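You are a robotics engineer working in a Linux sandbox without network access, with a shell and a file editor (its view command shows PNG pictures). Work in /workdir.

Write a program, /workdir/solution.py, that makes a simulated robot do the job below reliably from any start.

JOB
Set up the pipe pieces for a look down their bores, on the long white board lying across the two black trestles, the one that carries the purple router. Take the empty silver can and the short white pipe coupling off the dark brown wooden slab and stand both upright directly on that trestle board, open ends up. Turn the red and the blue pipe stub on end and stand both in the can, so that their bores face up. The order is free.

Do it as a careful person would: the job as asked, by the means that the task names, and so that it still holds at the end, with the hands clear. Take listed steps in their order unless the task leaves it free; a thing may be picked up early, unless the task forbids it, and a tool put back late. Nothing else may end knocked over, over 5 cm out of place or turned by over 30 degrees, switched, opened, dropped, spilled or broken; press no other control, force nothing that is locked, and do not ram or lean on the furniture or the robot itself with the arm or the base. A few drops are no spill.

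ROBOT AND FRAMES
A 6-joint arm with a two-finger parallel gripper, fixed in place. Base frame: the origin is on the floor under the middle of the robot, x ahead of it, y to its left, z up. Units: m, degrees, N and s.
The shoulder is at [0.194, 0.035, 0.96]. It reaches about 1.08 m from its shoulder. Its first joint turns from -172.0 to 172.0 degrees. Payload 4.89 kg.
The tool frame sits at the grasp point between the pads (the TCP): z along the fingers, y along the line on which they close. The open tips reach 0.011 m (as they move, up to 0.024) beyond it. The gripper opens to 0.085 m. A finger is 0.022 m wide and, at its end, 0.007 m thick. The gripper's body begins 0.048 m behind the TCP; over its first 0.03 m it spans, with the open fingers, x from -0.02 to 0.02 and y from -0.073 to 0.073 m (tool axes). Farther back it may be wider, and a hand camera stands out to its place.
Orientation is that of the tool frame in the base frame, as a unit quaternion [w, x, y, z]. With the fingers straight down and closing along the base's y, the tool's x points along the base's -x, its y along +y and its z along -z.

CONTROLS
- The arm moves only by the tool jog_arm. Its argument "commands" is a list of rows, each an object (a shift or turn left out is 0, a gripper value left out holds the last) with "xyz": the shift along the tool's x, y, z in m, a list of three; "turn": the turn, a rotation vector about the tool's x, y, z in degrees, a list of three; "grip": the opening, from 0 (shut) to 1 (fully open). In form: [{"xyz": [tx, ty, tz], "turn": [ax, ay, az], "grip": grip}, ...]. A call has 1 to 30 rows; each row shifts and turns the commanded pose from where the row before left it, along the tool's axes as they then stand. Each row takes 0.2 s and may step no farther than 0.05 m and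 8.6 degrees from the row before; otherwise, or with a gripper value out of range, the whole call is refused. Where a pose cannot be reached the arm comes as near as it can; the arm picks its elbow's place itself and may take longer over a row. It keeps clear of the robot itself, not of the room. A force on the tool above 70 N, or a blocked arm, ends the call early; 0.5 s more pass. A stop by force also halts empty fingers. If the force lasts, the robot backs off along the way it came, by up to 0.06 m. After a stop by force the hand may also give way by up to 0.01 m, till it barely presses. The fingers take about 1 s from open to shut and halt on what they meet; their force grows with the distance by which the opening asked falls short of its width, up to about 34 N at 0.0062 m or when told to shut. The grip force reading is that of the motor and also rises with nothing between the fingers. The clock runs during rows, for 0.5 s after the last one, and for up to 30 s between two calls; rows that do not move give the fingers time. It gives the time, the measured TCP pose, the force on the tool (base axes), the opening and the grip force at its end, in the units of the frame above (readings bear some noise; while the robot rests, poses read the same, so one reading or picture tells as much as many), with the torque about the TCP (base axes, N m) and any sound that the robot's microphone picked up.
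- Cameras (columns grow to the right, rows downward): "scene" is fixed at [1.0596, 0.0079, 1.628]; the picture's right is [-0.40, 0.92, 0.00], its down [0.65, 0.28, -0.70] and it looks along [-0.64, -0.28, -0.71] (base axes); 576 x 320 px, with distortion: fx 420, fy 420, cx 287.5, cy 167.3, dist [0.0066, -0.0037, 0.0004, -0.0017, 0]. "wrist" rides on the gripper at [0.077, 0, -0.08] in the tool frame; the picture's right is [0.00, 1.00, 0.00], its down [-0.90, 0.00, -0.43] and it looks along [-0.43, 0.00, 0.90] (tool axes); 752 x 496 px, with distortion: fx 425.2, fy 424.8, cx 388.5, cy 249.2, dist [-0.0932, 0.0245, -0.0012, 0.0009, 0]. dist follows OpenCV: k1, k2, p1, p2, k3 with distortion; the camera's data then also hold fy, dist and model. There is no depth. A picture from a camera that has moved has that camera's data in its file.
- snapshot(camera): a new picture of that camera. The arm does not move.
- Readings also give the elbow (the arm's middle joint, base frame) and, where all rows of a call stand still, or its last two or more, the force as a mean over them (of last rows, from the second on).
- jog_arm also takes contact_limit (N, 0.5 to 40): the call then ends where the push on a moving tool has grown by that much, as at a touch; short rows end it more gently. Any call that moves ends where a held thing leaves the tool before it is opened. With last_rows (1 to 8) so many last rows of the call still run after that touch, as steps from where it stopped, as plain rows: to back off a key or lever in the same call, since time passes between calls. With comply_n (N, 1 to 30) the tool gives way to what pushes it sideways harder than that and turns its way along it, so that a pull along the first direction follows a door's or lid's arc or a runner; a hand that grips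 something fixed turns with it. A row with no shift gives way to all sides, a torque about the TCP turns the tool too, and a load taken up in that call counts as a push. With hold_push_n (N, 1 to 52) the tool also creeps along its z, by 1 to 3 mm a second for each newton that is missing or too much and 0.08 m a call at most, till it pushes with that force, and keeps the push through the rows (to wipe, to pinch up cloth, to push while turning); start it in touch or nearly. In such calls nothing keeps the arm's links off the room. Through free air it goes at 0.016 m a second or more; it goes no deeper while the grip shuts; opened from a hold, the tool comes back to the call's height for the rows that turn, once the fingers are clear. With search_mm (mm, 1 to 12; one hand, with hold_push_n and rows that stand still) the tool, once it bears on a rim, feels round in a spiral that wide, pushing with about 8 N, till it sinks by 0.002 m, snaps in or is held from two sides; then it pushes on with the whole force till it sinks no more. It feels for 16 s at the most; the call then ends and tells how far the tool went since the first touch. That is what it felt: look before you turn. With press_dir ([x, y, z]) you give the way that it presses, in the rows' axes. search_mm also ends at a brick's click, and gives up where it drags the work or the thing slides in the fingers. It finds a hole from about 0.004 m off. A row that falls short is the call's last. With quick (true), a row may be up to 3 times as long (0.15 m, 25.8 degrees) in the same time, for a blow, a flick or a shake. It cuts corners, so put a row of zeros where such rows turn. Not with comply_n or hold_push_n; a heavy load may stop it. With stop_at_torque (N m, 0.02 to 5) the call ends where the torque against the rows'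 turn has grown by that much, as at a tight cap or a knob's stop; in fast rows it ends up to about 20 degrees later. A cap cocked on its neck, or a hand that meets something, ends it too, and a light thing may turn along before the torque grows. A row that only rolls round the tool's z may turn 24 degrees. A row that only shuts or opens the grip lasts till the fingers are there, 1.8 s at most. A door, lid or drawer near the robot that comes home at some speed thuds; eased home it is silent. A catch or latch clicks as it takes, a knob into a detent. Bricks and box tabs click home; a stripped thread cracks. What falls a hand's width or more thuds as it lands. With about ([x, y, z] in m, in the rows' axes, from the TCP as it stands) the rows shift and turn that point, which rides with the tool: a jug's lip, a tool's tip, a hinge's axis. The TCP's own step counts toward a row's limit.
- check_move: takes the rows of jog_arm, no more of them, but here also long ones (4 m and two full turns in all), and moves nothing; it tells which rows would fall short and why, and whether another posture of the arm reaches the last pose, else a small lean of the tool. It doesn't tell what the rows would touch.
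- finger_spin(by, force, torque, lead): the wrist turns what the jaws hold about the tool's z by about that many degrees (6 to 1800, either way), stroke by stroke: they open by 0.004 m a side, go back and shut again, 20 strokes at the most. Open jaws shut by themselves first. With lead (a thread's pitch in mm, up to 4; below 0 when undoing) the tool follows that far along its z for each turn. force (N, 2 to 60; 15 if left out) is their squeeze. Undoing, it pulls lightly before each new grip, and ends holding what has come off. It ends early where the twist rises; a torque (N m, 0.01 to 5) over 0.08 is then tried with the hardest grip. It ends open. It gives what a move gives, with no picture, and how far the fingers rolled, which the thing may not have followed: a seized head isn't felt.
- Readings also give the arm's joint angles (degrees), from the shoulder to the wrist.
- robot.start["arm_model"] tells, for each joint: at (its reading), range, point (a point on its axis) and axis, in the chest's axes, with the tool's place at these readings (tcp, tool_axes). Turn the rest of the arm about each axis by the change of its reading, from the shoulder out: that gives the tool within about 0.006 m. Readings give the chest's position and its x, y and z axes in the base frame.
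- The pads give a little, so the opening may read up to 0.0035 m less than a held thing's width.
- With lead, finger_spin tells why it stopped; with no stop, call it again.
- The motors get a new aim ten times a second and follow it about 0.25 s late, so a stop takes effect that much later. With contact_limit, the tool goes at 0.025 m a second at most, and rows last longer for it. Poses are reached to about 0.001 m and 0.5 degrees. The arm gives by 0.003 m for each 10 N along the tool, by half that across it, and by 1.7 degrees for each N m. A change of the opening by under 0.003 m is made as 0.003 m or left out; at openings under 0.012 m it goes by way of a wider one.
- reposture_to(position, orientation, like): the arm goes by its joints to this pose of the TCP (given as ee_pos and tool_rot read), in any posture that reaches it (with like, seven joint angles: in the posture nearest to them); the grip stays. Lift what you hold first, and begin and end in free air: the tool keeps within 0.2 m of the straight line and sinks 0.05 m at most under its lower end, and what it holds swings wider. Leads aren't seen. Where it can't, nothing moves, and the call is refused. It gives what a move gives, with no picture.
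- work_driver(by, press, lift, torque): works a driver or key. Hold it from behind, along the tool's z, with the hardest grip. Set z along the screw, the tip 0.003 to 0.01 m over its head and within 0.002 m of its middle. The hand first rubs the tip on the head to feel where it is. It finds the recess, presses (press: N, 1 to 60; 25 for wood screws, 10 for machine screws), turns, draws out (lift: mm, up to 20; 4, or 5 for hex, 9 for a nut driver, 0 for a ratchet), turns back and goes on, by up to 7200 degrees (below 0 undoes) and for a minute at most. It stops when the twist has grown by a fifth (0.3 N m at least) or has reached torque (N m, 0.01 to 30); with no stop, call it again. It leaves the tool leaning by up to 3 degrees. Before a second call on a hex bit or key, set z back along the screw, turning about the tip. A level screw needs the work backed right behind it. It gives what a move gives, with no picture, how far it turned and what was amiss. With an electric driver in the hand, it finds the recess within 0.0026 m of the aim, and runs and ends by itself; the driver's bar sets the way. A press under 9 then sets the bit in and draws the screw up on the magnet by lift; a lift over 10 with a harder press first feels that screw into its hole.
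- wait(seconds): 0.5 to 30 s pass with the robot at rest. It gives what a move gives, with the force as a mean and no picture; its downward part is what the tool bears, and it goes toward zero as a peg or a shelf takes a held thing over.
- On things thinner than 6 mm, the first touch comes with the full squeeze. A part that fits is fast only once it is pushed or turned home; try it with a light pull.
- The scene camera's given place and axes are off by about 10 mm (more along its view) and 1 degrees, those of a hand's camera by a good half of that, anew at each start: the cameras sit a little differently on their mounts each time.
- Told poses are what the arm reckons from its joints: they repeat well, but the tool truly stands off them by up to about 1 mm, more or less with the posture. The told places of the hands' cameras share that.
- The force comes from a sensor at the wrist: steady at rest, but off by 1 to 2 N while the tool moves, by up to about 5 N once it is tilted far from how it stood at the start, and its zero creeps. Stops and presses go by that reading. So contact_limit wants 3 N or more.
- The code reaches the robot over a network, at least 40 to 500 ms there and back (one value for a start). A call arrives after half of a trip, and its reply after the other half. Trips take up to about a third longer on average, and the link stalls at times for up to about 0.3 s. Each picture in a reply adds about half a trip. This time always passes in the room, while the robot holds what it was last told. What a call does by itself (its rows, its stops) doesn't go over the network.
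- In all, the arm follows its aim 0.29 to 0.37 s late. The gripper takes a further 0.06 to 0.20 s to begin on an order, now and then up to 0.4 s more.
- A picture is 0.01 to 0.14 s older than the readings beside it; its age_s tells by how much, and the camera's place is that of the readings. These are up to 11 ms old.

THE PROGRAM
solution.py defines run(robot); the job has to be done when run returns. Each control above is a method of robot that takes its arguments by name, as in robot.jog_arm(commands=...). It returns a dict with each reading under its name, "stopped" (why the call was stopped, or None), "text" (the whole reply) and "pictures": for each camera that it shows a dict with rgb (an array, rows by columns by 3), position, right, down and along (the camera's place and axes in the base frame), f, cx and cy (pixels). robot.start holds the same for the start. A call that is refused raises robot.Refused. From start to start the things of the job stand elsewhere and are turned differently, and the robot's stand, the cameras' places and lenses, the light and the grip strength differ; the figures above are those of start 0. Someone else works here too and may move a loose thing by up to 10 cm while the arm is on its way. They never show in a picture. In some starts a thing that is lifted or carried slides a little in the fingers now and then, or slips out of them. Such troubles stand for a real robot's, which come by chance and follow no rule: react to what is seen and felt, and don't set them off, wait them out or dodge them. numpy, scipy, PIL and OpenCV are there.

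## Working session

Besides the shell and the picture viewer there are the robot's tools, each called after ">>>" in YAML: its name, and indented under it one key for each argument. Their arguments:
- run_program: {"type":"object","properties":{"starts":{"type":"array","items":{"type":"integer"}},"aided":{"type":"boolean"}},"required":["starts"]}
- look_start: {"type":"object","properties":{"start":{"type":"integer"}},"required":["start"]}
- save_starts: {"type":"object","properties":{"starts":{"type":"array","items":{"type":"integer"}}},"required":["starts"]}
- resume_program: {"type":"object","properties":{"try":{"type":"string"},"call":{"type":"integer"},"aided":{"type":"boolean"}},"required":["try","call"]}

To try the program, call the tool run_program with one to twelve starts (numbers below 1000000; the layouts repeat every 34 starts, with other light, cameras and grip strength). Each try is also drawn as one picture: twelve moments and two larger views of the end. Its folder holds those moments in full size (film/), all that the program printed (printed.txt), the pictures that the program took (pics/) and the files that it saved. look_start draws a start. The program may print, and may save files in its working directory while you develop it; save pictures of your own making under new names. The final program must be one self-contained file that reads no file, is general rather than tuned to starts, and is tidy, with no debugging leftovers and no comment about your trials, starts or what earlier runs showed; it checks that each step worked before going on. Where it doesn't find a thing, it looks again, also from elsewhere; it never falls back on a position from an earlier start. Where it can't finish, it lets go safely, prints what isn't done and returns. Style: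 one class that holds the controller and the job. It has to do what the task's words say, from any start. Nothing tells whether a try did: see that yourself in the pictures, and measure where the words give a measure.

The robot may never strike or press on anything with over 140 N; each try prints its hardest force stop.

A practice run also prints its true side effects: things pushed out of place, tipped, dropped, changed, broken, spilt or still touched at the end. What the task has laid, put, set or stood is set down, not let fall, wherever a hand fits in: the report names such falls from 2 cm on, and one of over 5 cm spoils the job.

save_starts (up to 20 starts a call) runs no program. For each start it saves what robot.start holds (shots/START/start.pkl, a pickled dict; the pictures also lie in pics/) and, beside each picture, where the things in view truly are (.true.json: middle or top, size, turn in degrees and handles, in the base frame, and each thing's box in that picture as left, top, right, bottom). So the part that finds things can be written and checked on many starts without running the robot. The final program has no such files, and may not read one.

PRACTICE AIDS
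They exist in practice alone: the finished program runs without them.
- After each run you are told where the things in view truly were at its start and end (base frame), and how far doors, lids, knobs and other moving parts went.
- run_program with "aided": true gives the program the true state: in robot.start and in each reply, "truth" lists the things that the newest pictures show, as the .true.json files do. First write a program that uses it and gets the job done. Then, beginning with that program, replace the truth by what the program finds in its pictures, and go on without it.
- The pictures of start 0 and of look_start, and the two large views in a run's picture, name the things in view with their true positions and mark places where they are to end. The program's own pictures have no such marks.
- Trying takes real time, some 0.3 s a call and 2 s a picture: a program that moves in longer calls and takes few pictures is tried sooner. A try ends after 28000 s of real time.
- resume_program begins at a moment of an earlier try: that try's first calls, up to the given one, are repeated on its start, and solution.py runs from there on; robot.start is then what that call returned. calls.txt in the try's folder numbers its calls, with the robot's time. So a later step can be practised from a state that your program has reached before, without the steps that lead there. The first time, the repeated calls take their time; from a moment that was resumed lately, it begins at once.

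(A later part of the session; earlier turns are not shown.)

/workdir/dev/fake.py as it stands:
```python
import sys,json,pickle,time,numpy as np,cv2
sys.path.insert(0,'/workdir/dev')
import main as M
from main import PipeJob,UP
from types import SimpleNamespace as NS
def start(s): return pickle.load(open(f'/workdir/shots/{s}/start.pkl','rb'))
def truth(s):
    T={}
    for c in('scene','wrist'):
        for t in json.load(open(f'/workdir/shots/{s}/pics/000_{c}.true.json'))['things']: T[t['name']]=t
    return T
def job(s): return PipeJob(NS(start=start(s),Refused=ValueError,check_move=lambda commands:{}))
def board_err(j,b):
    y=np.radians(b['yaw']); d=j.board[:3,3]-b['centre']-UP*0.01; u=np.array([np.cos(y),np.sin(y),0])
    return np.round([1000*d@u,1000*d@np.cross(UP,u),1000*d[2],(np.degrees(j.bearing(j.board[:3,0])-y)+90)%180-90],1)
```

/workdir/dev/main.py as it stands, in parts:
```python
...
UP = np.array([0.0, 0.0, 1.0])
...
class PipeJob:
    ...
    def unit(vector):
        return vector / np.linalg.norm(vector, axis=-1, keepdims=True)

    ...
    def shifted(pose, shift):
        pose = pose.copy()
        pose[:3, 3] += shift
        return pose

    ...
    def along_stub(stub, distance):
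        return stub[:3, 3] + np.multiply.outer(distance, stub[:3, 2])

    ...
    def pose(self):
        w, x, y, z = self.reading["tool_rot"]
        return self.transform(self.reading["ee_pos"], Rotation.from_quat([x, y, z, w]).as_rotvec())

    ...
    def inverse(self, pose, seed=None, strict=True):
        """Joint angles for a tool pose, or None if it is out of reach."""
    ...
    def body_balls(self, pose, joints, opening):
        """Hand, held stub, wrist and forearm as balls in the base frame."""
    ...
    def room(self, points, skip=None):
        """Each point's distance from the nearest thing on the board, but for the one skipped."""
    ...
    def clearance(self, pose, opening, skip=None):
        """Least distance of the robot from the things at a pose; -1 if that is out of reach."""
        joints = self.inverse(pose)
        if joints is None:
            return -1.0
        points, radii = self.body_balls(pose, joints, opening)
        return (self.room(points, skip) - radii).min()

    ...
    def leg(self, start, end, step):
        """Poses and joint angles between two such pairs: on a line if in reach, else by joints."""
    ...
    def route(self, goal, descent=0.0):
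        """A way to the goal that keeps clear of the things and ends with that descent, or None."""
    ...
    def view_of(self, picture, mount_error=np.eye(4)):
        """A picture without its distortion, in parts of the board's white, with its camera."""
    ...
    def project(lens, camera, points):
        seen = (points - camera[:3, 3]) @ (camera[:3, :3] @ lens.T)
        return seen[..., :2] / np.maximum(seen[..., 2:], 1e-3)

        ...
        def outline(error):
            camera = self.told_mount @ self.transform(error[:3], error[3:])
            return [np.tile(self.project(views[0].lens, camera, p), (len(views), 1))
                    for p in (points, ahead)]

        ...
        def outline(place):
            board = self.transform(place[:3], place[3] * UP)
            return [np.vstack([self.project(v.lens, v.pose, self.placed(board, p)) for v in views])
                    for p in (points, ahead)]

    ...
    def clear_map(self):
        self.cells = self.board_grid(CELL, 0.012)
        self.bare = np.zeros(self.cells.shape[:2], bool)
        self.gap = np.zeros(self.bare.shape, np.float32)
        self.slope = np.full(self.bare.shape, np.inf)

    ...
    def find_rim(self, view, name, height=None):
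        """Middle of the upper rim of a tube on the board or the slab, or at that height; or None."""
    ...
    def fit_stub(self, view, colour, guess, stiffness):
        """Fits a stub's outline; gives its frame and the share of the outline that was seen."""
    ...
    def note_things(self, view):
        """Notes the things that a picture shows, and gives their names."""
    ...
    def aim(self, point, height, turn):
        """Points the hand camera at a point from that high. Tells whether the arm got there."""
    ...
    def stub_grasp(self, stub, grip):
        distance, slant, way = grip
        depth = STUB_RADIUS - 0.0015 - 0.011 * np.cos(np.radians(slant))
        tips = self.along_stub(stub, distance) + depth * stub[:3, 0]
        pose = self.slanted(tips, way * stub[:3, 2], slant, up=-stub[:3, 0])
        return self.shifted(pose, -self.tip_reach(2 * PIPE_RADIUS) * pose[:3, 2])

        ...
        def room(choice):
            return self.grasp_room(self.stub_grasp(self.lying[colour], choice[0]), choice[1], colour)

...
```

>>> run_program:
  starts: [206,207,210,211,213,214,215,217,220,229,233,237]

```text
start 206: the program ran to its end; ended at 196 s after 124 calls; force stops 0; side effects: none; picture: runs/010_start206/film.png
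truly, at the start (base frame, m): stir stick can middle [0.703, -0.145, 0.899], turned -180.0 degrees; primed board middle [0.63, -0.03, 0.799], turned -83.0 degrees; drain coupling middle [0.704, -0.243, 0.861], turned 108.0 degrees; red pipe stub middle [0.655, -0.412, 0.818], turned -108.0 degrees; blue pipe stub middle [0.727, -0.409, 0.818], turned 73.0 degrees
truly, at the end (base frame, m): stir stick can middle [0.626, -0.007, 0.869], turned 180.0 degrees; primed board middle [0.63, -0.03, 0.799], turned -83.0 degrees; drain coupling middle [0.584, -0.244, 0.831], turned 107.0 degrees; red pipe stub middle [0.645, -0.008, 0.883], turned -58.0 degrees; blue pipe stub middle [0.608, -0.007, 0.883], turned -58.0 degrees; battery pack middle [0.59, 0.35, 1.021], turned -170.0 degrees; walnut worktop sample middle [0.71, -0.2, 0.824], turned -83.0 degrees
truly, parts that move: trim router switch turns from 0 (shut) to 50 (open) degrees: -0 at the start, -0 to -0 on the way, -0 at the end
Done: can and coupling stand on the board, and both stubs stand in the can.

start 207: the program ran to its end; ended at 248 s after 147 calls; force stops 0; side effects: none; picture: runs/010_start207/film.png
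truly, at the start (base frame, m): stir stick can middle [0.678, -0.131, 0.899], turned 95.0 degrees; primed board middle [0.63, -0.03, 0.799], turned -83.0 degrees; drain coupling middle [0.695, -0.253, 0.861], turned -91.0 degrees; red pipe stub middle [0.563, -0.336, 0.818], turned 51.0 degrees; blue pipe stub middle [0.653, -0.522, 0.818], turned 159.0 degrees; battery pack middle [0.59, 0.35, 1.021], turned -170.0 degrees; trim router middle [0.586, 0.349, 0.903], turned -170.0 degrees; trim router switch middle [0.582, 0.395, 0.919], turned to -0.0 degrees (shut 0.0, open 50.0)
truly, at the end (base frame, m): stir stick can middle [0.625, -0.005, 0.869], turned 95.0 degrees; primed board middle [0.63, -0.03, 0.799], turned -83.0 degrees; drain coupling middle [0.743, -0.383, 0.831], turned -90.0 degrees; red pipe stub middle [0.646, -0.006, 0.883], turned -134.0 degrees; blue pipe stub middle [0.609, -0.004, 0.883], turned -134.0 degrees; battery pack middle [0.59, 0.35, 1.021], turned -170.0 degrees; walnut worktop sample middle [0.71, -0.2, 0.824], turned -83.0 degrees
truly, parts that move: trim router switch turns from 0 (shut) to 50 (open) degrees: -0 at the start, -0 to -0 on the way, -0 at the end
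Done: can and coupling stand on the board, and both stubs stand in the can.

start 210: the program ran to its end; ended at 250 s after 147 calls; force stops 0; side effects: none; picture: runs/010_start210/film.png
truly, at the start (base frame, m): stir stick can middle [0.772, -0.214, 0.899], turned -101.0 degrees; primed board middle [0.68, -0.08, 0.799], turned -83.0 degrees; drain coupling middle [0.744, -0.308, 0.861], turned -97.0 degrees; red pipe stub middle [0.833, -0.457, 0.818], turned 99.0 degrees; blue pipe stub middle [0.674, -0.48, 0.818], turned -35.0 degrees
truly, at the end (base frame, m): stir stick can middle [0.676, -0.057, 0.869], turned -101.0 degrees; primed board middle [0.68, -0.08, 0.799], turned -83.0 degrees; drain coupling middle [0.636, -0.313, 0.831], turned -96.0 degrees; red pipe stub middle [0.696, -0.058, 0.883], turned 36.0 degrees; blue pipe stub middle [0.659, -0.058, 0.883], turned 35.0 degrees; battery pack middle [0.64, 0.3, 1.021], turned -170.0 degrees; walnut worktop sample middle [0.76, -0.25, 0.824], turned -83.0 degrees
truly, parts that move: trim router switch turns from 0 (shut) to 50 (open) degrees: -0 at the start, -0 to -0 on the way, -0 at the end
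Done: can and coupling stand on the board, and both stubs stand in the can.

start 211: the program ran to its end; ended at 260 s after 152 calls; force stops 0; side effects: none; picture: runs/010_start211/film.png
truly, at the start (base frame, m): stir stick can middle [0.753, -0.145, 0.899], turned -180.0 degrees; primed board middle [0.68, -0.03, 0.799], turned -83.0 degrees; drain coupling middle [0.767, -0.26, 0.861], turned -180.0 degrees; red pipe stub middle [0.638, -0.243, 0.818], turned 94.0 degrees; blue pipe stub middle [0.72, -0.51, 0.818], turned -140.0 degrees
truly, at the end (base frame, m): stir stick can middle [0.676, -0.007, 0.869], turned 180.0 degrees; primed board middle [0.68, -0.03, 0.799], turned -83.0 degrees; drain coupling middle [0.7, -0.376, 0.831], turned 179.0 degrees; red pipe stub middle [0.694, -0.007, 0.883], turned -60.0 degrees; blue pipe stub middle [0.659, -0.006, 0.883], turned -60.0 degrees; battery pack middle [0.64, 0.35, 1.021], turned -170.0 degrees; walnut worktop sample middle [0.76, -0.2, 0.824], turned -83.0 degrees
truly, parts that move: trim router switch turns from 0 (shut) to 50 (open) degrees: -0 at the start, -0 to -0 on the way, -0 at the end
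Done: can and coupling stand on the board, and both stubs stand in the can.

start 213: the program ran to its end; ended at 429 s after 252 calls; force stops 0; side effects: none; picture: runs/010_start213/film.png
truly, at the start (base frame, m): stir stick can middle [0.653, -0.095, 0.899], turned 180.0 degrees; primed board middle [0.58, 0.02, 0.799], turned -83.0 degrees; drain coupling middle [0.649, -0.21, 0.861], turned -72.0 degrees; red pipe stub middle [0.634, -0.518, 0.818], turned 162.0 degrees; blue pipe stub middle [0.705, -0.332, 0.818], turned -179.0 degrees
truly, at the end (base frame, m): stir stick can middle [0.578, 0.044, 0.869], turned 179.0 degrees; primed board middle [0.58, 0.02, 0.799], turned -83.0 degrees; drain coupling middle [0.559, -0.219, 0.831], turned -71.0 degrees; red pipe stub middle [0.6, 0.045, 0.883], turned -82.0 degrees; blue pipe stub middle [0.571, 0.043, 0.883], turned -82.0 degrees; battery pack middle [0.54, 0.4, 1.021], turned -170.0 degrees; walnut worktop sample middle [0.66, -0.15, 0.824], turned -83.0 degrees
truly, parts that move: trim router switch turns from 0 (shut) to 50 (open) degrees: -0 at the start, -0 to -0 on the way, -0 at the end
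red: the can does not stay in view
red: there is no clear way for the arm
Done: can and coupling stand on the board, and both stubs stand in the can.

start 214: the program ran to its end; ended at 238 s after 144 calls; force stops 0; side effects: none; picture: runs/010_start214/film.png
truly, at the start (base frame, m): stir stick can middle [0.703, -0.145, 0.899], turned -180.0 degrees; primed board middle [0.63, -0.03, 0.799], turned -83.0 degrees; drain coupling middle [0.715, -0.248, 0.861], turned 115.0 degrees; red pipe stub middle [0.647, -0.397, 0.818], turned 16.0 degrees; blue pipe stub middle [0.671, -0.526, 0.818], turned -58.0 degrees
truly, at the end (base frame, m): stir stick can middle [0.626, -0.005, 0.869], turned 179.0 degrees; primed board middle [0.63, -0.03, 0.799], turned -83.0 degrees; drain coupling middle [0.587, -0.262, 0.831], turned 115.0 degrees; red pipe stub middle [0.645, -0.006, 0.883], turned -59.0 degrees; blue pipe stub middle [0.609, -0.005, 0.883], turned -59.0 degrees; battery pack middle [0.59, 0.35, 1.021], turned -170.0 degrees; walnut worktop sample middle [0.71, -0.2, 0.824], turned -83.0 degrees
truly, parts that move: trim router switch turns from 0 (shut) to 50 (open) degrees: -0 at the start, -0 to -0 on the way, -0 at the end
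Done: can and coupling stand on the board, and both stubs stand in the can.

start 215: the program ran to its end; ended at 283 s after 169 calls; force stops 0; side effects: none; picture: runs/010_start215/film.png
truly, at the start (base frame, m): stir stick can middle [0.694, -0.104, 0.899], turned 139.0 degrees; primed board middle [0.63, 0.02, 0.799], turned -83.0 degrees; drain coupling middle [0.717, -0.21, 0.861], turned 180.0 degrees; red pipe stub middle [0.579, -0.522, 0.818], turned -63.0 degrees; blue pipe stub middle [0.787, -0.638, 0.818], turned 70.0 degrees
truly, at the end (base frame, m): stir stick can middle [0.625, 0.038, 0.869], turned 138.0 degrees; primed board middle [0.63, 0.02, 0.799], turned -83.0 degrees; drain coupling middle [0.588, -0.23, 0.831], turned -176.0 degrees; red pipe stub middle [0.645, 0.04, 0.883], turned -102.0 degrees; blue pipe stub middle [0.611, 0.036, 0.883], turned -102.0 degrees; walnut worktop sample middle [0.71, -0.15, 0.824], turned -83.0 degrees; battery pack middle [0.59, 0.4, 1.021], turned -170.0 degrees
truly, parts that move: trim router switch turns from 0 (shut) to 50 (open) degrees: -0 at the start, -0 to -0 on the way, -0 at the end
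Done: can and coupling stand on the board, and both stubs stand in the can.

start 217: the program ran to its end; ended at 203 s after 126 calls; force stops 0; side effects: none; picture: runs/010_start217/film.png
truly, at the start (base frame, m): stir stick can middle [0.703, 0.355, 0.899], turned -180.0 degrees; primed board middle [0.63, 0.47, 0.799], turned -83.0 degrees; drain coupling middle [0.74, 0.242, 0.861], turned -53.0 degrees; red pipe stub middle [0.59, 0.11, 0.818], turned -140.0 degrees; blue pipe stub middle [0.811, -0.148, 0.818], turned -124.0 degrees; copper elbow middle [0.699, -0.148, 0.818], turned -180.0 degrees
truly, at the end (base frame, m): stir stick can middle [0.624, 0.493, 0.869], turned 180.0 degrees; primed board middle [0.63, 0.47, 0.799], turned -83.0 degrees; drain coupling middle [0.745, 0.086, 0.831], turned -51.0 degrees; red pipe stub middle [0.637, 0.505, 0.883], turned -57.0 degrees; blue pipe stub middle [0.609, 0.48, 0.883], turned -57.0 degrees; walnut worktop sample middle [0.71, 0.3, 0.824], turned -83.0 degrees; battery pack middle [0.59, 0.85, 1.021], turned -170.0 degrees
Done: can and coupling stand on the board, and both stubs stand in the can.

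start 220: the program ran to its end; ended at 245 s after 147 calls; force stops 0; side effects: none; picture: runs/010_start220/film.png
truly, at the start (base frame, m): stir stick can middle [0.703, -0.195, 0.899], turned -180.0 degrees; primed board middle [0.63, -0.08, 0.799], turned -83.0 degrees; drain coupling middle [0.717, -0.31, 0.861], turned -180.0 degrees; red pipe stub middle [0.595, -0.43, 0.818], turned 145.0 degrees; blue pipe stub middle [0.648, -0.564, 0.818], turned -31.0 degrees; battery pack middle [0.59, 0.3, 1.021], turned -170.0 degrees; trim router middle [0.586, 0.299, 0.903], turned -170.0 degrees
truly, at the end (base frame, m): stir stick can middle [0.628, -0.056, 0.869], turned 180.0 degrees; primed board middle [0.63, -0.08, 0.799], turned -83.0 degrees; drain coupling middle [0.586, -0.282, 0.831], turned 179.0 degrees; red pipe stub middle [0.648, -0.061, 0.883], turned -60.0 degrees; blue pipe stub middle [0.612, -0.055, 0.883], turned -60.0 degrees; battery pack middle [0.59, 0.3, 1.021], turned -170.0 degrees; walnut worktop sample middle [0.71, -0.25, 0.824], turned -83.0 degrees
truly, parts that move: trim router switch turns from 0 (shut) to 50 (open) degrees: -0 at the start, -0 to -0 on the way, -0 at the end
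Done: can and coupling stand on the board, and both stubs stand in the can.

start 229: the program ran to its end; ended at 231 s after 133 calls; force stops 0; side effects: none; picture: runs/010_start229/film.png
truly, at the start (base frame, m): stir stick can middle [0.774, -0.148, 0.899], turned 103.0 degrees; primed board middle [0.68, -0.03, 0.799], turned -83.0 degrees; drain coupling middle [0.758, -0.267, 0.861], turned 29.0 degrees; red pipe stub middle [0.652, -0.585, 0.818], turned -95.0 degrees; blue pipe stub middle [0.838, -0.513, 0.818], turned -100.0 degrees
truly, at the end (base frame, m): stir stick can middle [0.676, -0.006, 0.869], turned 102.0 degrees; primed board middle [0.68, -0.03, 0.799], turned -83.0 degrees; drain coupling middle [0.639, -0.282, 0.831], turned 28.0 degrees; red pipe stub middle [0.698, -0.003, 0.883], turned -102.0 degrees; blue pipe stub middle [0.683, -0.013, 0.881], turned 161.0 degrees; battery pack middle [0.64, 0.35, 1.021], turned -170.0 degrees; walnut worktop sample middle [0.76, -0.2, 0.824], turned -83.0 degrees
truly, parts that move: trim router switch turns from 0 (shut) to 50 (open) degrees: -0 at the start, -0 to -0 on the way, -0 at the end
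Done: can and coupling stand on the board, and both stubs stand in the can.

start 233: the program ran to its end; ended at 249 s after 146 calls; force stops 0; side effects: none; picture: runs/010_start233/film.png
truly, at the start (base frame, m): stir stick can middle [0.693, -0.185, 0.899], turned -123.0 degrees; primed board middle [0.63, -0.08, 0.799], turned -83.0 degrees; drain coupling middle [0.714, -0.33, 0.861], turned 9.0 degrees; red pipe stub middle [0.59, -0.443, 0.818], turned -100.0 degrees; blue pipe stub middle [0.776, -0.494, 0.818], turned -45.0 degrees; battery pack middle [0.59, 0.3, 1.021], turned -170.0 degrees; trim router middle [0.586, 0.299, 0.903], turned -170.0 degrees
truly, at the end (base frame, m): stir stick can middle [0.625, -0.058, 0.869], turned -124.0 degrees; primed board middle [0.63, -0.08, 0.799], turned -83.0 degrees; drain coupling middle [0.57, -0.185, 0.831], turned 9.0 degrees; red pipe stub middle [0.643, -0.06, 0.883], turned 4.0 degrees; blue pipe stub middle [0.607, -0.056, 0.883], turned 4.0 degrees; battery pack middle [0.59, 0.3, 1.021], turned -170.0 degrees; walnut worktop sample middle [0.71, -0.25, 0.824], turned -83.0 degrees
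truly, parts that move: trim router switch turns from 0 (shut) to 50 (open) degrees: -0 at the start, -0 to -0 on the way, -0 at the end
Done: can and coupling stand on the board, and both stubs stand in the can.

start 237: the program ran to its end; ended at 278 s after 162 calls; force stops 0; side effects: none; picture: runs/010_start237/film.png
truly, at the start (base frame, m): stir stick can middle [0.753, -0.145, 0.899], turned 180.0 degrees; primed board middle [0.68, -0.03, 0.799], turned -83.0 degrees; drain coupling middle [0.787, -0.246, 0.861], turned 112.0 degrees; red pipe stub middle [0.772, -0.566, 0.818], turned 171.0 degrees; blue pipe stub middle [0.767, -0.445, 0.818], turned -177.0 degrees
truly, at the end (base frame, m): stir stick can middle [0.675, -0.006, 0.869], turned 180.0 degrees; primed board middle [0.68, -0.03, 0.799], turned -83.0 degrees; drain coupling middle [0.636, -0.262, 0.831], turned 111.0 degrees; red pipe stub middle [0.694, -0.005, 0.883], turned -62.0 degrees; blue pipe stub middle [0.658, -0.004, 0.883], turned -62.0 degrees; battery pack middle [0.64, 0.35, 1.021], turned -170.0 degrees; walnut worktop sample middle [0.76, -0.2, 0.824], turned -83.0 degrees
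truly, parts that move: trim router switch turns from 0 (shut) to 50 (open) degrees: -0 at the start, -0 to -0 on the way, -0 at the end
Done: can and coupling stand on the board, and both stubs stand in the can.
```

```bash
cd /workdir/runs; grep -n -A45 ">> stand_in_can (red" 010_start213/trace.txt | cut -c1-200 | head -75; for d in 010_*; do echo $d $(grep feel_down $d/trace.txt | awk '{print $NF}') '|' $(grep measure_held $d/trace.txt | sed 's/.*top \[\([^,]*\), \([^,]*\), \([^]]*\)\] axis \[\([^,]*\),.*/\3:\4/' ); done
```

```text
50:166.9 >> stand_in_can (red)
51-166.9 measure_held (view,red) None #15 top [-0.0211, -0.0004, 0.0119] axis [0.7623, 0.0023, 0.6473]
52-166.9 choose_place_in_can (()) (0.0000,0.0200,0,0.0350) 
53-174.9 measure_held (view,red) None #16 top [-0.022, -0.0, 0.012] axis [0.7676, 0.0008, 0.641]
54-180.1 note_things (view)  #17 can[0.578, 0.0439, 0.9298] coupling[0.5588, -0.2173, 0.855]
55-180.1 choose_place_in_can (()) (0.0000,0.0200,0,0.0350) 
56-185.5 measure_held (view,red) None #18 top [-0.0227, 0.0, 0.0125] axis [0.7761, 0.0023, 0.6306]
57-190.6 note_things (view)  #19 can[0.5779, 0.0442, 0.9297] coupling[0.5588, -0.217, 0.855]
58-190.6 choose_place_in_can (()) (0.0000,0.0200,0,0.0350) 
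59-196.0 measure_held (view,red) None #20 top [-0.0216, -0.0, 0.0118] axis [0.7602, 0.0032, 0.6496]
60-201.1 note_things (view)  #21 can[0.578, 0.0441, 0.93] coupling[0.5589, -0.2173, 0.8548]
61-201.1 !! stand_in_can RuntimeError('the can does not stay in view') [0.5604, 0.0432, 1.1687] 0.0161 [0.1, -0.4, -0.6]
62-201.1 !! move_stub RuntimeError('the can does not stay in view') [0.5604, 0.0432, 1.1687] 0.0161 [0.1, -0.4, -0.6]
63-201.1 >> let_go ()
64-204.3 >> lay_down (red)
65-215.3 feel_down ([0.6144, 0.2047, 0.8408]) -0.0045 
66-216.8 release (0.0280) None w 0.0276 at [0.6139, 0.2035, 0.8364]
67-218.8 lay_down (red) None 
68-221.0 let_go () None 
69-225.5 note_things (view)  #22 red[0.5609, 0.1738, 0.8178]
70-225.5 in_place (red,0.7000) False 
71-225.5 >> move_stub (red)
72-225.5 choose_grip (red) ((0.0250,45,1),0.0380) 
73-228.1 !! move_stub RuntimeError('there is no clear way for the arm') [0.5524, 0.1605, 1.0575] 0.0376 [0.1, -0.1, 0.5]
74-228.1 >> let_go ()
75-230.7 let_go () None 
76-251.8 note_things (view)  #23 can[0.577, 0.0453, 0.9306] coupling[0.5615, -0.2216, 0.8529] red[0.5624, 0.1726, 0.8178]
77-251.8 in_place (red,-0.7000) False 
78-251.8 >> move_stub (red)
79-251.8 choose_grip (red) ((0.0250,45,1),0.0380) 
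80-261.7 note_things (view)  #24 red[0.5608, 0.1732, 0.8178]
81-269.4 feel_down ([0.6145, 0.204, 0.835]) -0.0015 
82-272.4 take (red,0.0000) None w 0.0161 at [0.6146, 0.2036, 0.8356]
83:274.8 >> stand_in_can (red)
84-274.8 measure_held (view,red) None #25 top [-0.0219, -0.0002, 0.0118] axis [0.7641, 0.0095, 0.6451]
85-274.8 choose_place_in_can (()) (0.0000,0.0200,0,0.0350) 
86-282.3 measure_held (view,red) None #26 top [-0.0227, -0.0001, 0.0113] axis [0.765, 0.0088, 0.644]
87-287.4 note_things (view)  #27 can[0.5778, 0.0443, 0.9298] coupling[0.5588, -0.217, 0.8549]
88-287.4 choose_place_in_can (()) (0.0000,0.0200,0,0.0350) 
89-292.8 measure_held (view,red) None #28 top [-0.0225, -0.0, 0.0119] axis [0.7668, 0.0066, 0.6418]
90-292.8 choose_place_in_can (()) (0.0000,0.0200,0,0.0350) 
91-296.3 measure_held (view,red) None #29 top [-0.0221, -0.0001, 0.011] axis [0.7552, 0.0079, 0.6555]
92-307.4 feel_down ([0.5796, 0.0446, 0.9451]) -0.0006 
93-308.9 release (0.0240) None w 0.0244 at [0.5786, 0.0437, 0.9445]
94-313.5 stand_in_can (red) None 
95-313.5 move_stub (red) None 
96-318.4 note_things (view)  #30 can[0.5781, 0.0437, 0.9306] coupling[0.559, -0.2177, 0.8558] red[0.0225, 0.0015, 0.0]
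97-318.4 in_place (red,-0.7000) True 
98-323.6 note_things (view)  #31 blue[0.7055, -0.3324, 0.8178]
99-323.6 in_place (blue,0.0000) False 
100-323.6 >> move_stub (blue)
101-323.6 choose_grip (blue) ((0.0480,90,1),0.0380) 
102-329.4 note_things (view)  #32 
103-337.5 feel_down ([0.7275, -0.332, 0.8342]) -0.0021 
104-340.6 take (blue,0.0000) None w 0.0161 at [0.7277, -0.3313, 0.8345]
105-345.2 >> lay_down (blue)
106-353.2 feel_down ([0.6136, -0.3464, 0.8344]) -0.0001 
107-354.8 release (0.0280) None w 0.0283 at [0.6132, -0.3455, 0.8343]
108-356.8 lay_down (blue) None 
109-356.8 move_stub (blue) None 
110-359.0 note_things (view)  #33 blue[0.5939, -0.3344, 0.8178] coupling[0.5587, -0.2196, 0.8551]
111-359.0 in_place (blue,0.0000) False 
112-359.0 >> move_stub (blue)
113-359.0 choose_grip (blue) ((0.0250,45,1),0.0380) 
114-365.2 note_things (view)  #34 blue[0.5936, -0.3342, 0.8178]
115-373.3 feel_down ([0.6471, -0.3653, 0.835]) -0.0015 
116-376.2 take (blue,0.0000) None w 0.0161 at [0.6471, -0.3646, 0.8356]
117-378.6 >> stand_in_can (blue)
118-378.6 measure_held (view,blue) None #35 top [-0.0229, -0.0, 0.012] axis [0.7686, -0.0164, 0.6395]
119-378.6 choose_place_in_can (()) (0.0000,-0.0120,0,0.0850) 
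120-385.7 measure_held (view,blue) None #36 top [-0.0225, 0.0005, 0.0116] axis [0.7607, -0.0138, 0.6489]
121-385.7 choose_place_in_can (()) (0.0000,-0.0120,0,0.0850) 
122-389.4 measure_held (view,blue) None #37 top [-0.0227, 0.0006, 0.0117] axis [0.7644, -0.0124, 0.6446]
123-402.6 feel_down ([0.5538, 0.0412, 0.9464]) -0.0015 
124-403.9 release (0.0240) None w 0.0248 at [0.5537, 0.0415, 0.9449]
010_start206 0.0018 0.0024 0.0003 0.0004 0.0001 -0.0002 | 0.0078:0.7274 0.0091:0.734 0.009:0.7304 0.0092:0.7366 0.0088:0.7311 0.0093:0.7327
010_start207 0.0013 0.0016 -0.0012 0.0003 -0.0012 0.0011 -0.0009 -0.0002 | 0.0091:0.7317 0.01:0.7338 0.0097:0.7291 0.009:0.7292 0.0095:0.728 0.0092:0.7249
010_start210 0.0106 0.0009 -0.0011 -0.0001 -0.0008 -0.0014 -0.0008 -0.0012 | 0.0079:0.7242 0.0094:0.7304 0.0091:0.7272 0.0092:0.7293 0.0095:0.7308 0.0095:0.7327
010_start211 0.0012 0.0025 0.0001 0.0007 -0.0005 0.0001 -0.0003 -0.0003 | 0.0094:0.7256 0.0098:0.7276 0.0097:0.7237 0.0083:0.7273 0.0082:0.7282 0.0089:0.7329
010_start213 0.0019 0.0001 -0.0019 -0.0004 -0.0018 -0.0045 -0.0015 -0.0006 -0.0021 -0.0001 -0.0015 -0.0015 | 0.0119:0.7623 0.012:0.7676 0.0125:0.7761 0.0118:0.7602 0.0118:0.7641 0.0113:0.765 0.0119:0.7668 0.011:0.7552 0.012:0.7686 0.0116:0.7607 0.0117:0.7644
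010_start214 0.0023 0.0034 -0.0004 -0.0006 -0.0007 0.0007 -0.0004 -0.0014 | 0.0083:0.7255 0.0083:0.7309 0.0088:0.7314 0.0088:0.7195 0.0088:0.7215 0.0093:0.7255
010_start215 0.0025 0.0031 -0.0001 -0.0001 0.0001 0.0011 0.0001 -0.0001 0.0008 0.0036 | 0.0077:0.7226 0.0075:0.7139 0.0068:0.7096 0.0077:0.7015 0.0068:0.692 0.0065:0.6915 0.0071:0.6969
010_start217 0.0038 0.0025 0.0000 0.0016 0.0003 -0.0010 | 0.0085:0.7293 0.0084:0.7092 0.008:0.706 0.0064:0.6763 0.0099:0.6608 0.0099:0.6653
010_start220 0.0012 0.0009 -0.0024 0.0001 -0.0019 0.0003 -0.0016 -0.0002 | 0.0091:0.7228 0.0093:0.7259 0.0091:0.7233 0.0094:0.7253 0.0088:0.7237 0.0087:0.7239
010_start229 0.0018 0.0035 -0.0002 0.0006 -0.0002 -0.0010 | 0.009:0.7241 0.0128:0.7817 0.0088:0.7263 0.0131:0.7764 0.011:0.756 0.0086:0.7249 0.0082:0.7226 0.0089:0.7265
010_start233 0.0077 0.0020 0.0001 -0.0001 -0.0005 0.0000 0.0001 -0.0007 | 0.0066:0.6935 0.0081:0.7023 0.0079:0.6972 0.0075:0.7352 0.0069:0.7306 0.0075:0.7331
010_start237 0.0008 0.0018 -0.0013 0.0003 -0.0008 0.0006 -0.0011 -0.0000 -0.0009 -0.0002 | 0.0088:0.7262 0.0095:0.7295 0.0092:0.7267 0.0077:0.7186 0.0086:0.7218 0.0086:0.7255
```

```bash
cd /workdir/dev; cat > rep.py <<'E'
from fake import *
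def load(run): return pickle.load(open(f'/workdir/runs/{run}/log.pkl','rb'))
def at(L,i):
    j=job(0); vars(j).update(L[i]['state']); j.reading=L[i]['r']
    if j.board is not None:
        bare=j.bare; j.clear_map(); j.bare=bare
        j.gap=M.CELL*cv2.distanceTransform(1-cv2.morphologyEx(np.uint8(~bare),cv2.MORPH_OPEN,np.ones((3,3),np.uint8)),cv2.DIST_L2,0)
    return j,j.view_of(L[i]['pic'],j.mount_error)
def sheet(ims,n=2,scale=1):
    ims=[cv2.resize(i,None,fx=scale,fy=scale,interpolation=cv2.INTER_AREA) for i in ims]
    while len(ims)%n: ims.append(np.zeros_like(ims[0]))
    cv2.imwrite('/workdir/dev/v.png',np.vstack([np.hstack(ims[i:i+n]) for i in range(0,len(ims),n)])[...,::-1])
def img(v): return np.clip(v.rgb*180,0,255).astype(np.uint8).copy()
def draw_held(j,v,im):
    S=j.pose@j.held
    for p in j.project(v.lens,v.pose,j.along_stub(S,np.array([0,.0665,.0735,.082,.112,.126,.14]))): cv2.circle(im,tuple(p.round().astype(int)),2,(0,255,0),-1)
E
python - <<'E'
from rep import *
ims=[]
for run,i in(('010_start213',16),('010_start213',19),('010_start229',None),('010_start229',-3)):
    L=load(run)
    if i is None: i=[k for k,e in enumerate(L) if e['state']['held'] is not None][1]
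    j,v=at(L,i); im=img(v)
    if j.held is not None: draw_held(j,v,im)
    ims.append(im)
    if j.held is not None:
        o=j.fit_rim
        def fr(*a):
            r=o(*a); print(run,i,'rim',r); return r
        j.fit_rim=fr; print(j.find_rim(v,'can',j.rims['can'][2]), j.mount_error[:3,3])
sheet(ims)
E
grep -A12 "stand_in_can (red)$" ../runs/010_start229/trace.txt | cut -c1-150;  grep -A16 "stand_in_can (blue)$" ../runs/010_start229/trace.txt | cut -c1-150
```

```text
010_start213 16 rim (array([0.57806338, 0.04401572, 0.92965699]), np.float64(0.5833333333333334))
None [0.00038712 0.00134931 0.01125104]
010_start213 19 rim (array([0.57784377, 0.04423788, 0.92981052]), np.float64(0.7166666666666667))
[0.57784377 0.04423788 0.92981052] [0.00038712 0.00134931 0.01125104]
010_start229 13 rim (array([ 0.67646855, -0.00595285,  0.92853657]), np.float64(0.7833333333333333))
[ 0.67646855 -0.00595285  0.92853657] [-0.00379493  0.00618057  0.00125319]
119.0 >> stand_in_can (red)
119.0 measure_held (view,red) None #12 top [-0.0199, -0.0002, 0.009] axis [0.7241, 0.0047, 0.6897]
119.0 choose_place_in_can (()) (0.0000,0.0200,0,0.0350) 
127.0 measure_held (view,red) None #13 top [-0.0237, -0.0002, 0.0128] axis [0.7817, -0.0002, 0.6237]
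127.0 choose_place_in_can (()) (0.0000,0.0200,0,0.0350) 
130.0 measure_held (view,red) None #14 top [-0.0203, -0.0004, 0.0088] axis [0.7263, 0.0046, 0.6873]
130.0 choose_place_in_can (()) (0.0000,0.0200,0,0.0350) 
132.4 measure_held (view,red) None #15 top [-0.0232, -0.0002, 0.0131] axis [0.7764, 0.0003, 0.6303]
132.4 choose_place_in_can (()) (0.0000,0.0200,0,0.0350) 
134.7 measure_held (view,red) None #16 top [-0.0219, -0.0002, 0.011] axis [0.756, 0.0033, 0.6545]
144.6 feel_down ([0.6766, -0.0058, 0.9439]) 0.0006 
146.1 release (0.0240) None w 0.0244 at [0.676, -0.0059, 0.9445]
150.4 stand_in_can (red) None 
184.1 >> stand_in_can (blue)
184.1 measure_held (view,blue) None #20 top [-0.0203, -0.0006, 0.0086] axis [0.7249, 0.0147, 0.6887]
184.1 choose_place_in_can (()) (0.0000,-0.0160,0,0.0850) 
191.9 measure_held (view,blue) None #21 top [-0.0206, -0.0006, 0.0082] axis [0.7226, 0.0131, 0.6911]
191.9 choose_place_in_can (()) (0.0000,-0.0160,0,0.0850) 
195.0 measure_held (view,blue) None #22 top [-0.0202, -0.0005, 0.0089] axis [0.7265, 0.0107, 0.6871]
207.4 feel_down ([0.6495, -0.0052, 0.9466]) -0.0010 
208.7 release (0.0240) None w 0.0244 at [0.6497, -0.0052, 0.9456]
213.1 stand_in_can (blue) None 
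213.1 move_stub (blue) None 
217.2 note_things (view)  #23 blue[0.0245, -0.015, 0.0] can[0.6746, -0.006, 0.9297] coupling[0.6371, -0.2813, 0.8551] red[0.0225, 0.0055, 0.0]
217.2 in_place (blue,0.0000) True 
220.8 note_things (view)  #24 blue[0.0255, -0.0165, 0.0] can[0.675, -0.0066, 0.9298] red[0.023, 0.006, 0.0]
220.8 in_place (can,0.7000) True 
224.8 note_things (view)  #25 coupling[0.6377, -0.2829, 0.8551]
224.8 in_place (coupling,0.7000) True 
228.5 note_things (view)  #26 blue[0.026, -0.0165, 0.0] can[0.6754, -0.0065, 0.9296] red[0.023, 0.006, 0.0]
```

View /workdir/dev/v.png

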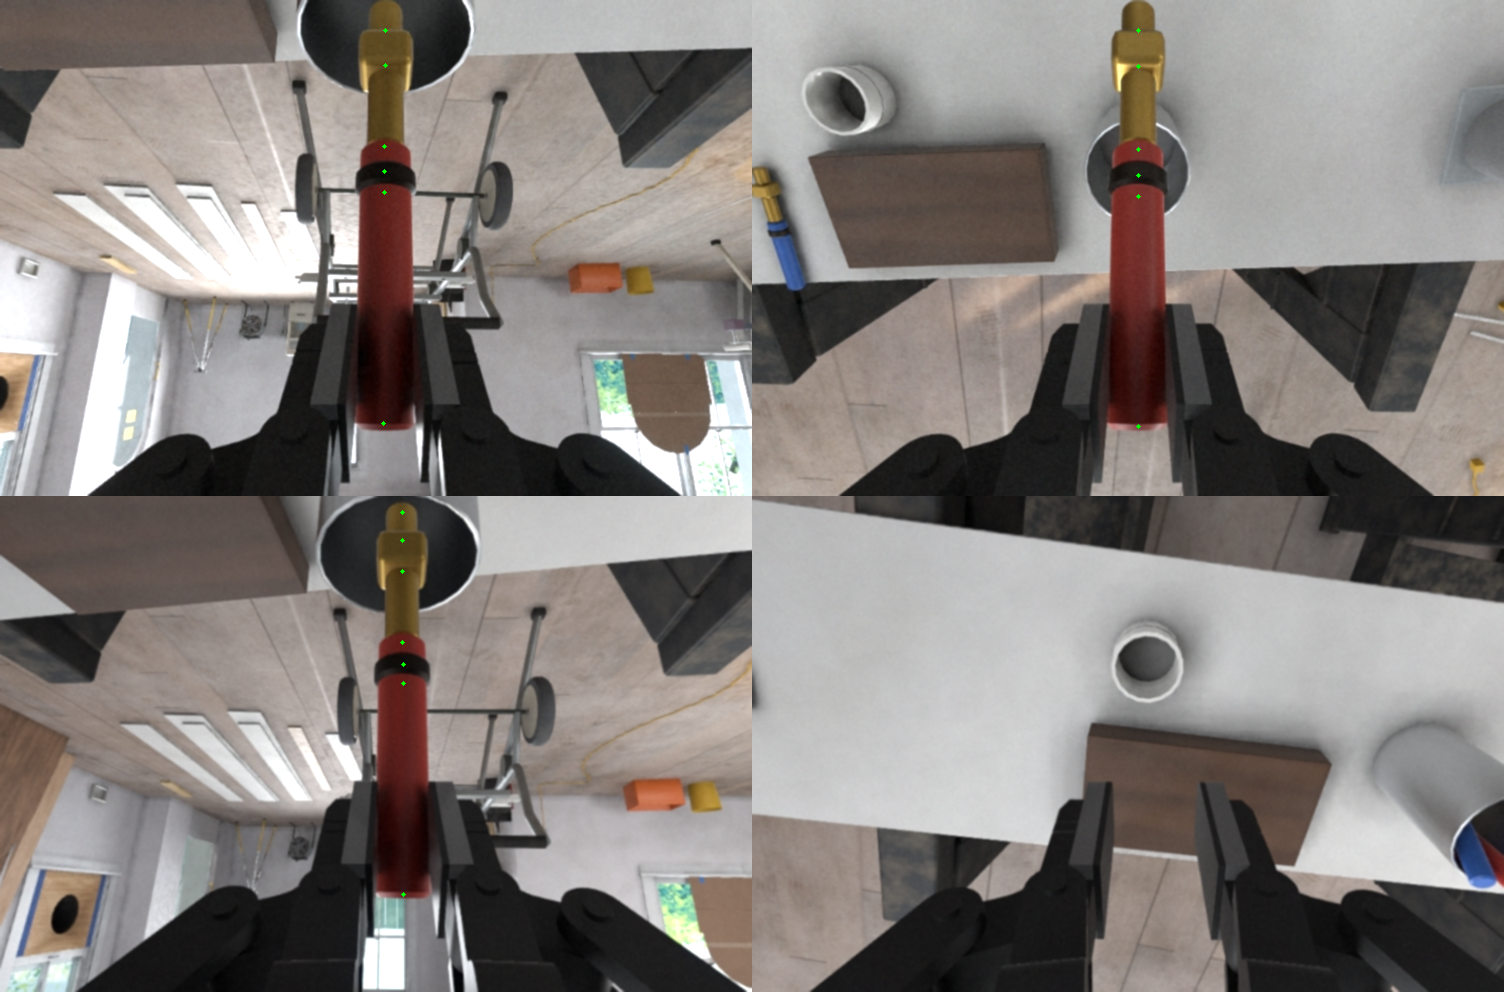

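```bash
cd /workdir/dev; cat > t_h2.py <<'E'
from rep import *
import glob
np.set_printoptions(linewidth=200,suppress=True)
ims=[]
for d in sorted(glob.glob('/workdir/runs/010_*')):
    run=d.split('/')[-1]; L=load(run); prev=None
    for i,e in enumerate(L):
        st=e['state']; first=st['held'] is not None and prev is None; prev=st['held']
        if not first: continue
        j,v=at(L,i); c=j.holding; S=j.pose@j.held; out={}
        def fe(images,layers,outline,guess,reaches,stiffness,weakest=0):
            px,ah=outline(guess); al=j.unit(ah-px); n=al[:,::-1]*[-1,1]; t=np.arange(-8,8.1,0.25)
            from scipy.ndimage import map_coordinates,gaussian_filter1d
            a=px[:,None]+n[:,None]*t[:,None]; pr=map_coordinates(np.array(images),[np.broadcast_to(layers[:,None],a.shape[:2]),a[...,1],a[...,0]],order=1,cval=np.nan)
            g=gaussian_filter1d(np.gradient(pr,0.25,axis=1),2,axis=1); o=t[np.nan_to_num(g).argmax(1)]; s=np.nan_to_num(g).max(1)
            w=(o[:38:2]+o[1:38:2])
            out['w']=np.round([np.median(w[:4]),np.median(w[4:8]),np.median(w[8:12]),np.median(w[12:16]),w[16],np.median(w[17:])],1)
            out['s']=np.median(o[38:].reshape(4,4),1); out['k']=np.median(s[38:].reshape(4,4),1).round(3)
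            return guess,np.ones(3)
        j.fit_edges=fe; j.fit_stub(v,c,S,np.zeros(5))
        print(run[-3:],i,c[:3],'narrower',out['w'],'steps',out['s'],out['k'],j.held[:3,3].round(4),j.held[0,2].round(3))
E
python t_h2.py
```

```text
206 12 red narrower [-1.4 -1.   0.  -1.6 -1.5 -0.9] steps [-2.875  0.75   0.    -5.5  ] [0.082 0.079 0.085 0.062] [-0.0197  0.      0.0077] 0.707
206 18 blu narrower [ 2.1  0.   0.  -2.4 -7.8 -1. ] steps [-0.25  -1.125  2.125 -8.   ] [0.066 0.115 0.109 0.035] [-0.0196 -0.0003  0.0081] 0.709
207 12 red narrower [ 4.4  1.2 -0.1  6.1  6.2  1.1] steps [ 0.     0.75  -0.375 -4.125] [0.079 0.082 0.088 0.036] [-0.0183  0.0002  0.0074] 0.71
207 20 blu narrower [ 3.8  1.4  0.6 -1.4 -2.  -0.8] steps [ 0.375  0.625  0.375 -4.75 ] [0.084 0.106 0.103 0.054] [-0.0186  0.0003  0.0071] 0.706
210 14 red narrower [ 3.2  1.5  0.6 -1.2 -1.5 -0.5] steps [-2.625  1.875 -0.5   -3.625] [0.082 0.073 0.078 0.062] [-0.0189  0.0009  0.0072] 0.704
210 20 blu narrower [ 3.1  0.5  0.5 -1.8 -2.2 -0.8] steps [-0.5   1.25  0.25 -3.75] [0.076 0.106 0.098 0.062] [-0.0185  0.0004  0.0077] 0.71
211 14 red narrower [ 1.2 -0.6 -0.8 -2.4 -2.2 -1.1] steps [ 0.25   0.125  0.125 -5.25 ] [0.071 0.091 0.086 0.031] [-0.0191  0.0004  0.0083] 0.706
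211 22 blu narrower [ 5.2  0.6  1.2 -1.2 -1.2 -0.6] steps [-2.25   1.5   -0.5   -4.625] [0.072 0.111 0.104 0.061] [-0.0189 -0.0002  0.0076] 0.708
213 15 red narrower [-2.8  0.5  0.9 -1.5 -1.2 -0.2] steps [ 5.25  -0.625  1.5   -0.5  ] [0.095 0.089 0.086 0.019] [-0.018  -0.0003  0.0068] 0.708
213 25 red narrower [-2.  -0.6  0.8 -1.4 -1.  -0.1] steps [ 3.75   0.875  0.25  -0.25 ] [0.091 0.087 0.084 0.027] [-0.0184  0.0004  0.0069] 0.709
213 35 blu narrower [ 2.6  1.2  1.  -1.5 -1.2 -0.4] steps [ 2.5    2.125 -0.25  -1.75 ] [0.102 0.118 0.106 0.053] [-0.0186 -0.0004  0.0067] 0.704
214 12 red narrower [-0.4  1.   0.9 -1.1 -1.  -0.6] steps [-1.25   1.875 -1.25  -1.75 ] [0.079 0.09  0.075 0.062] [-0.0192  0.0007  0.0074] 0.711
214 20 blu narrower [ 4.6  0.6  0.8 -1.4 -1.5 -0.5] steps [ 0.5   -0.25   1.25  -4.375] [0.081 0.114 0.107 0.066] [-0.0187  0.0004  0.0078] 0.704
215 14 red narrower [ 1.9  0.5  1.  -0.8 -1.  -0.4] steps [-4.125  2.375 -2.    -2.25 ] [0.074 0.076 0.074 0.061] [-0.0195 -0.0002  0.0077] 0.708
215 22 blu narrower [ 0.9  1.6  0.8 -1.  -1.  -0.1] steps [-3.5    2.75  -2.375  3.125] [0.059 0.109 0.109 0.055] [-0.02    0.0008  0.0083] 0.705
217 12 red narrower [-1.2  0.8  0.5 -1.4 -1.8 -0.4] steps [-1.375  0.375  0.125 -5.25 ] [0.089 0.083 0.088 0.059] [-0.0196 -0.0002  0.0079] 0.708
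217 18 blu narrower [0.1 0.1 1.2 0.  0.8 1.4] steps [-3.625  3.875 -3.75   8.   ] [0.068 0.115 0.115 0.025] [-0.0196 -0.0001  0.0074] 0.701
220 14 red narrower [ 5.2  1.2  1.5 -1.  -1.  -0.2] steps [ 1.25   2.    -1.    -0.875] [0.071 0.086 0.073 0.057] [-0.0178  0.0009  0.0066] 0.705
220 20 blu narrower [ 5.2  1.4  1.2 -1.  -1.  -0.1] steps [ 1.875  2.    -1.25   0.   ] [0.081 0.112 0.104 0.06 ] [-0.0179  0.0008  0.0067] 0.71
229 12 red narrower [ 0.4  0.8  0.8 -0.6 -1.2  0.1] steps [-0.5    0.5    0.125 -4.25 ] [0.086 0.082 0.084 0.057] [-0.0186 -0.0003  0.0076] 0.705
229 20 blu narrower [ 0.9  1.5  0.5 -1.4 -1.   0. ] steps [ 0.    -0.5    1.375 -5.875] [0.095 0.105 0.114 0.06 ] [-0.0193 -0.0001  0.0073] 0.704
233 12 red narrower [ 3.   0.6  1.5 -0.5  0.2  0.5] steps [-4.125  3.125 -3.5    5.625] [0.051 0.076 0.078 0.06 ] [-0.0189 -0.0003  0.0077] 0.704
233 20 blu narrower [  1.6   1.8   0.8  -1.6 -11.2  -0.6] steps [-3.125 -0.25   1.25  -8.   ] [0.069 0.109 0.104 0.051] [-0.0199 -0.      0.0074] 0.709
237 14 red narrower [-1.4  0.5  0.6 -1.  -1.2  0. ] steps [-0.75   0.75   0.25  -4.375] [0.077 0.077 0.072 0.05 ] [-0.0184 -0.0002  0.0076] 0.706
237 22 blu narrower [-6.1 -0.6  0.5 -1.1 -0.8 -0.1] steps [-1.   0.5  0.  -4. ] [0.099 0.106 0.112 0.057] [-0.0184 -0.0001  0.0069] 0.702
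```

```bash
cd /workdir/dev; grep -n "22[0-9]\.\|23[0-9]\.\|24[0-9]\.\|25[0-2]\." ../runs/010_start213/calls.txt | cut -c1-170 | head -40; python - <<'E'
from rep import *
L=load('010_start213'); j,v=at(L,22); j.note_things(v); j.reading=dict(j.reading,width=0.0376)
g=j.shifted(j.stub_grasp(j.lying['red'],M.END_GRIP),M.HOVER*UP)
print(np.degrees(j.inverse(j.pose)).round(),np.degrees(j.inverse(g)).round(),j.clearance(g,0.038))
t=time.time(); w=j.route(g,0.06); print(None if w is None else len(w),time.time()-t)
for p in w[::3]: print(p[:3,3].round(3),np.degrees(j.inverse(p)).round())
E
```

```text
113:113 221.0 s jog_arm
114:114 221.5 s check_move
115:115 225.5 s jog_arm
116:116 225.9 s snapshot
117:117 228.1 s jog_arm
118:118 230.7 s wait
119:119 231.1 s check_move
120:120 231.5 s check_move
121:121 232.0 s check_move
122:122 232.4 s check_move
123:123 232.8 s check_move
124:124 233.2 s check_move
125:125 233.6 s check_move
126:126 233.9 s check_move
127:127 234.4 s check_move
128:128 234.8 s check_move
129:129 235.2 s check_move
130:130 235.6 s check_move
131:131 235.9 s check_move
132:132 236.3 s check_move
133:133 236.8 s check_move
134:134 237.2 s check_move
135:135 237.6 s check_move
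136:136 237.9 s check_move
137:137 238.3 s check_move
138:138 238.8 s check_move
139:139 239.2 s check_move
140:140 239.7 s check_move
141:141 240.1 s check_move
142:142 240.4 s check_move
143:143 240.9 s check_move
144:144 241.3 s check_move
145:145 241.7 s check_move
146:146 242.1 s check_move
147:147 242.6 s check_move
148:148 242.9 s check_move
149:149 243.3 s check_move
150:150 243.7 s check_move
151:151 244.1 s check_move
152:152 244.4 s check_move
[  3.   2. 100. 102.  90. -56.] [ 12.  46.  63.  65. 102. -13.] 0.027860996627445043
None 0.7059776782989502Traceback (most recent call last):
  File "<stdin>", line 6, in <module>
TypeError: 'NoneType' object is not subscriptable
```

```bash
cd /workdir/dev; python - <<'E'
from rep import *
L=load('010_start213'); j,v=at(L,22); j.note_things(v); j.reading=dict(j.reading,width=0.0376)
g=j.shifted(j.stub_grasp(j.lying['red'],M.END_GRIP),M.HOVER*UP)
print(j.router,j.rims)
P=lambda p:(p,j.inverse(p))
for h in(0,0.06,0.16,0.24):
    st=[P(j.pose)]+[P(j.shifted(g,h*UP))]*(h>0)+[P(g)]
    if any(q is None for _,q in st): print(h,'unreach'); continue
    way=[x for a,b in zip(st,st[1:]) for x in j.leg(a,b,0.04)]; o=[]
    for p,q in way:
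        pts,r=j.body_balls(p,q,0.0376); f=np.minimum(j.room(pts),pts[:,2]-j.level)-r; o.append('%d:%.0f'%(f.argmin()-len(f),1000*f.min()))
    print(h,' '.join(o))
E
cat > ../solution.py <<'E'
import sys; sys.path.insert(0,'/workdir/dev')
def run(robot):
    from rep import load,at,np,M
    L=load('010_start213'); j,v=at(L,22); j.note_things(v); j.reading=robot.start; j.robot=robot
    cm=robot.check_move; n=[0]
    class R:
        def check_move(s,commands):
            r=cm(commands=commands); n[0]+=1
            if n[0] in(1,2,20) or 'would fall short' not in r: print(n[0],len(commands),r['text'][:600])
            return r
        def jog_arm(s,**k): raise SystemExit
    j.robot=R(); j.follow=lambda w:print('go',w[-1][:3,3],np.degrees(j.inverse(w[-1])).round())
    print(j.aim(j.places['red'],0.32,-0.7))
E
```

```text
[0.52577701 0.34146146 0.93377631] {'can': array([0.57803494, 0.04407793, 0.92998219]), 'coupling': array([ 0.55892453, -0.21727987,  0.8547583 ])}
0 -70:62 -68:55 -67:49 -67:40 -67:33 -67:29 -67:26 -67:24 -67:23 -67:22 -67:22 -67:22 -67:23 -67:24 -67:26 -67:28
0.06 -70:62 -68:57 -68:51 -68:46 -67:41 -67:35 -67:29 -67:25 -67:23 -67:22 -67:22 -67:22 -67:23 -67:24 -67:26 -67:28 -67:28 -67:28
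0.16 -70:64 -70:60 -70:57 -70:54 -70:51 -70:49 -70:46 -70:44 -70:42 -70:41 -68:40 -68:38 -68:37 -68:36 -68:36 -68:35 -67:28 -67:28 -67:28 -67:28 -67:28
0.24 -70:65 -70:64 -70:63 -70:63 -76:61 -76:60 -76:60 -111:60 -111:60 -111:60 -111:61 -111:63 -111:65 -111:67 -111:69 -111:72 -76:52 -68:40 -67:30 -67:28 -67:28 -67:28 -67:28
```

>>> resume_program:
  try: "runs/010_start213"
  call: 118

```text
start 213: the program ran to its end; ended at 247 s after 37 calls; force stops 0; side effects: none; picture: runs/011_start213/film.png
truly, at the start (base frame, m): stir stick can middle [0.653, -0.095, 0.899], turned 180.0 degrees; primed board middle [0.58, 0.02, 0.799], turned -83.0 degrees; drain coupling middle [0.649, -0.21, 0.861], turned -72.0 degrees; red pipe stub middle [0.634, -0.518, 0.818], turned 162.0 degrees; blue pipe stub middle [0.705, -0.332, 0.818], turned -179.0 degrees
truly, at the end (base frame, m): stir stick can middle [0.578, 0.044, 0.869], turned 179.0 degrees; primed board middle [0.58, 0.02, 0.799], turned -83.0 degrees; drain coupling middle [0.559, -0.219, 0.831], turned -71.0 degrees; red pipe stub middle [0.561, 0.173, 0.818], turned -150.0 degrees; blue pipe stub middle [0.705, -0.332, 0.818], turned -179.0 degrees; battery pack middle [0.54, 0.4, 1.021], turned -170.0 degrees; trim router middle [0.536, 0.399, 0.903], turned -170.0 degrees; walnut worktop sample middle [0.66, -0.15, 0.824], turned -83.0 degrees
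1 26 would fall short: row 26 (row 26: the arm would meet the robot's body; short by 0.009 m and 4.0 degrees; no clear posture reaches the last pose from here; it does with the tool turned by [-12.0, 5.0, -7.0] degrees about the base axes)
2 27 would fall short: row 25, 26 (row 25: the arm would meet the robot's body; short by 0.005 m and 2.0 degrees; no clear posture reaches the last pose from here; it does with the tool turned by [-12.0, 5.0, -7.0] degrees about the base axes)
20 16 would fall short: row 14, 15, 16 (row 14: the arm would meet the robot's body; short by 0.004 m and 2.0 degrees; no clear posture reaches the last pose from here; it does with the tool turned by [-12.0, 5.0, -8.0] degrees about the base axes)
37 25 every row is in reach
go [0.38623711 0.2411901  1.06826442] [ 31. -19. 126. 127. 113.  48.]
True
```

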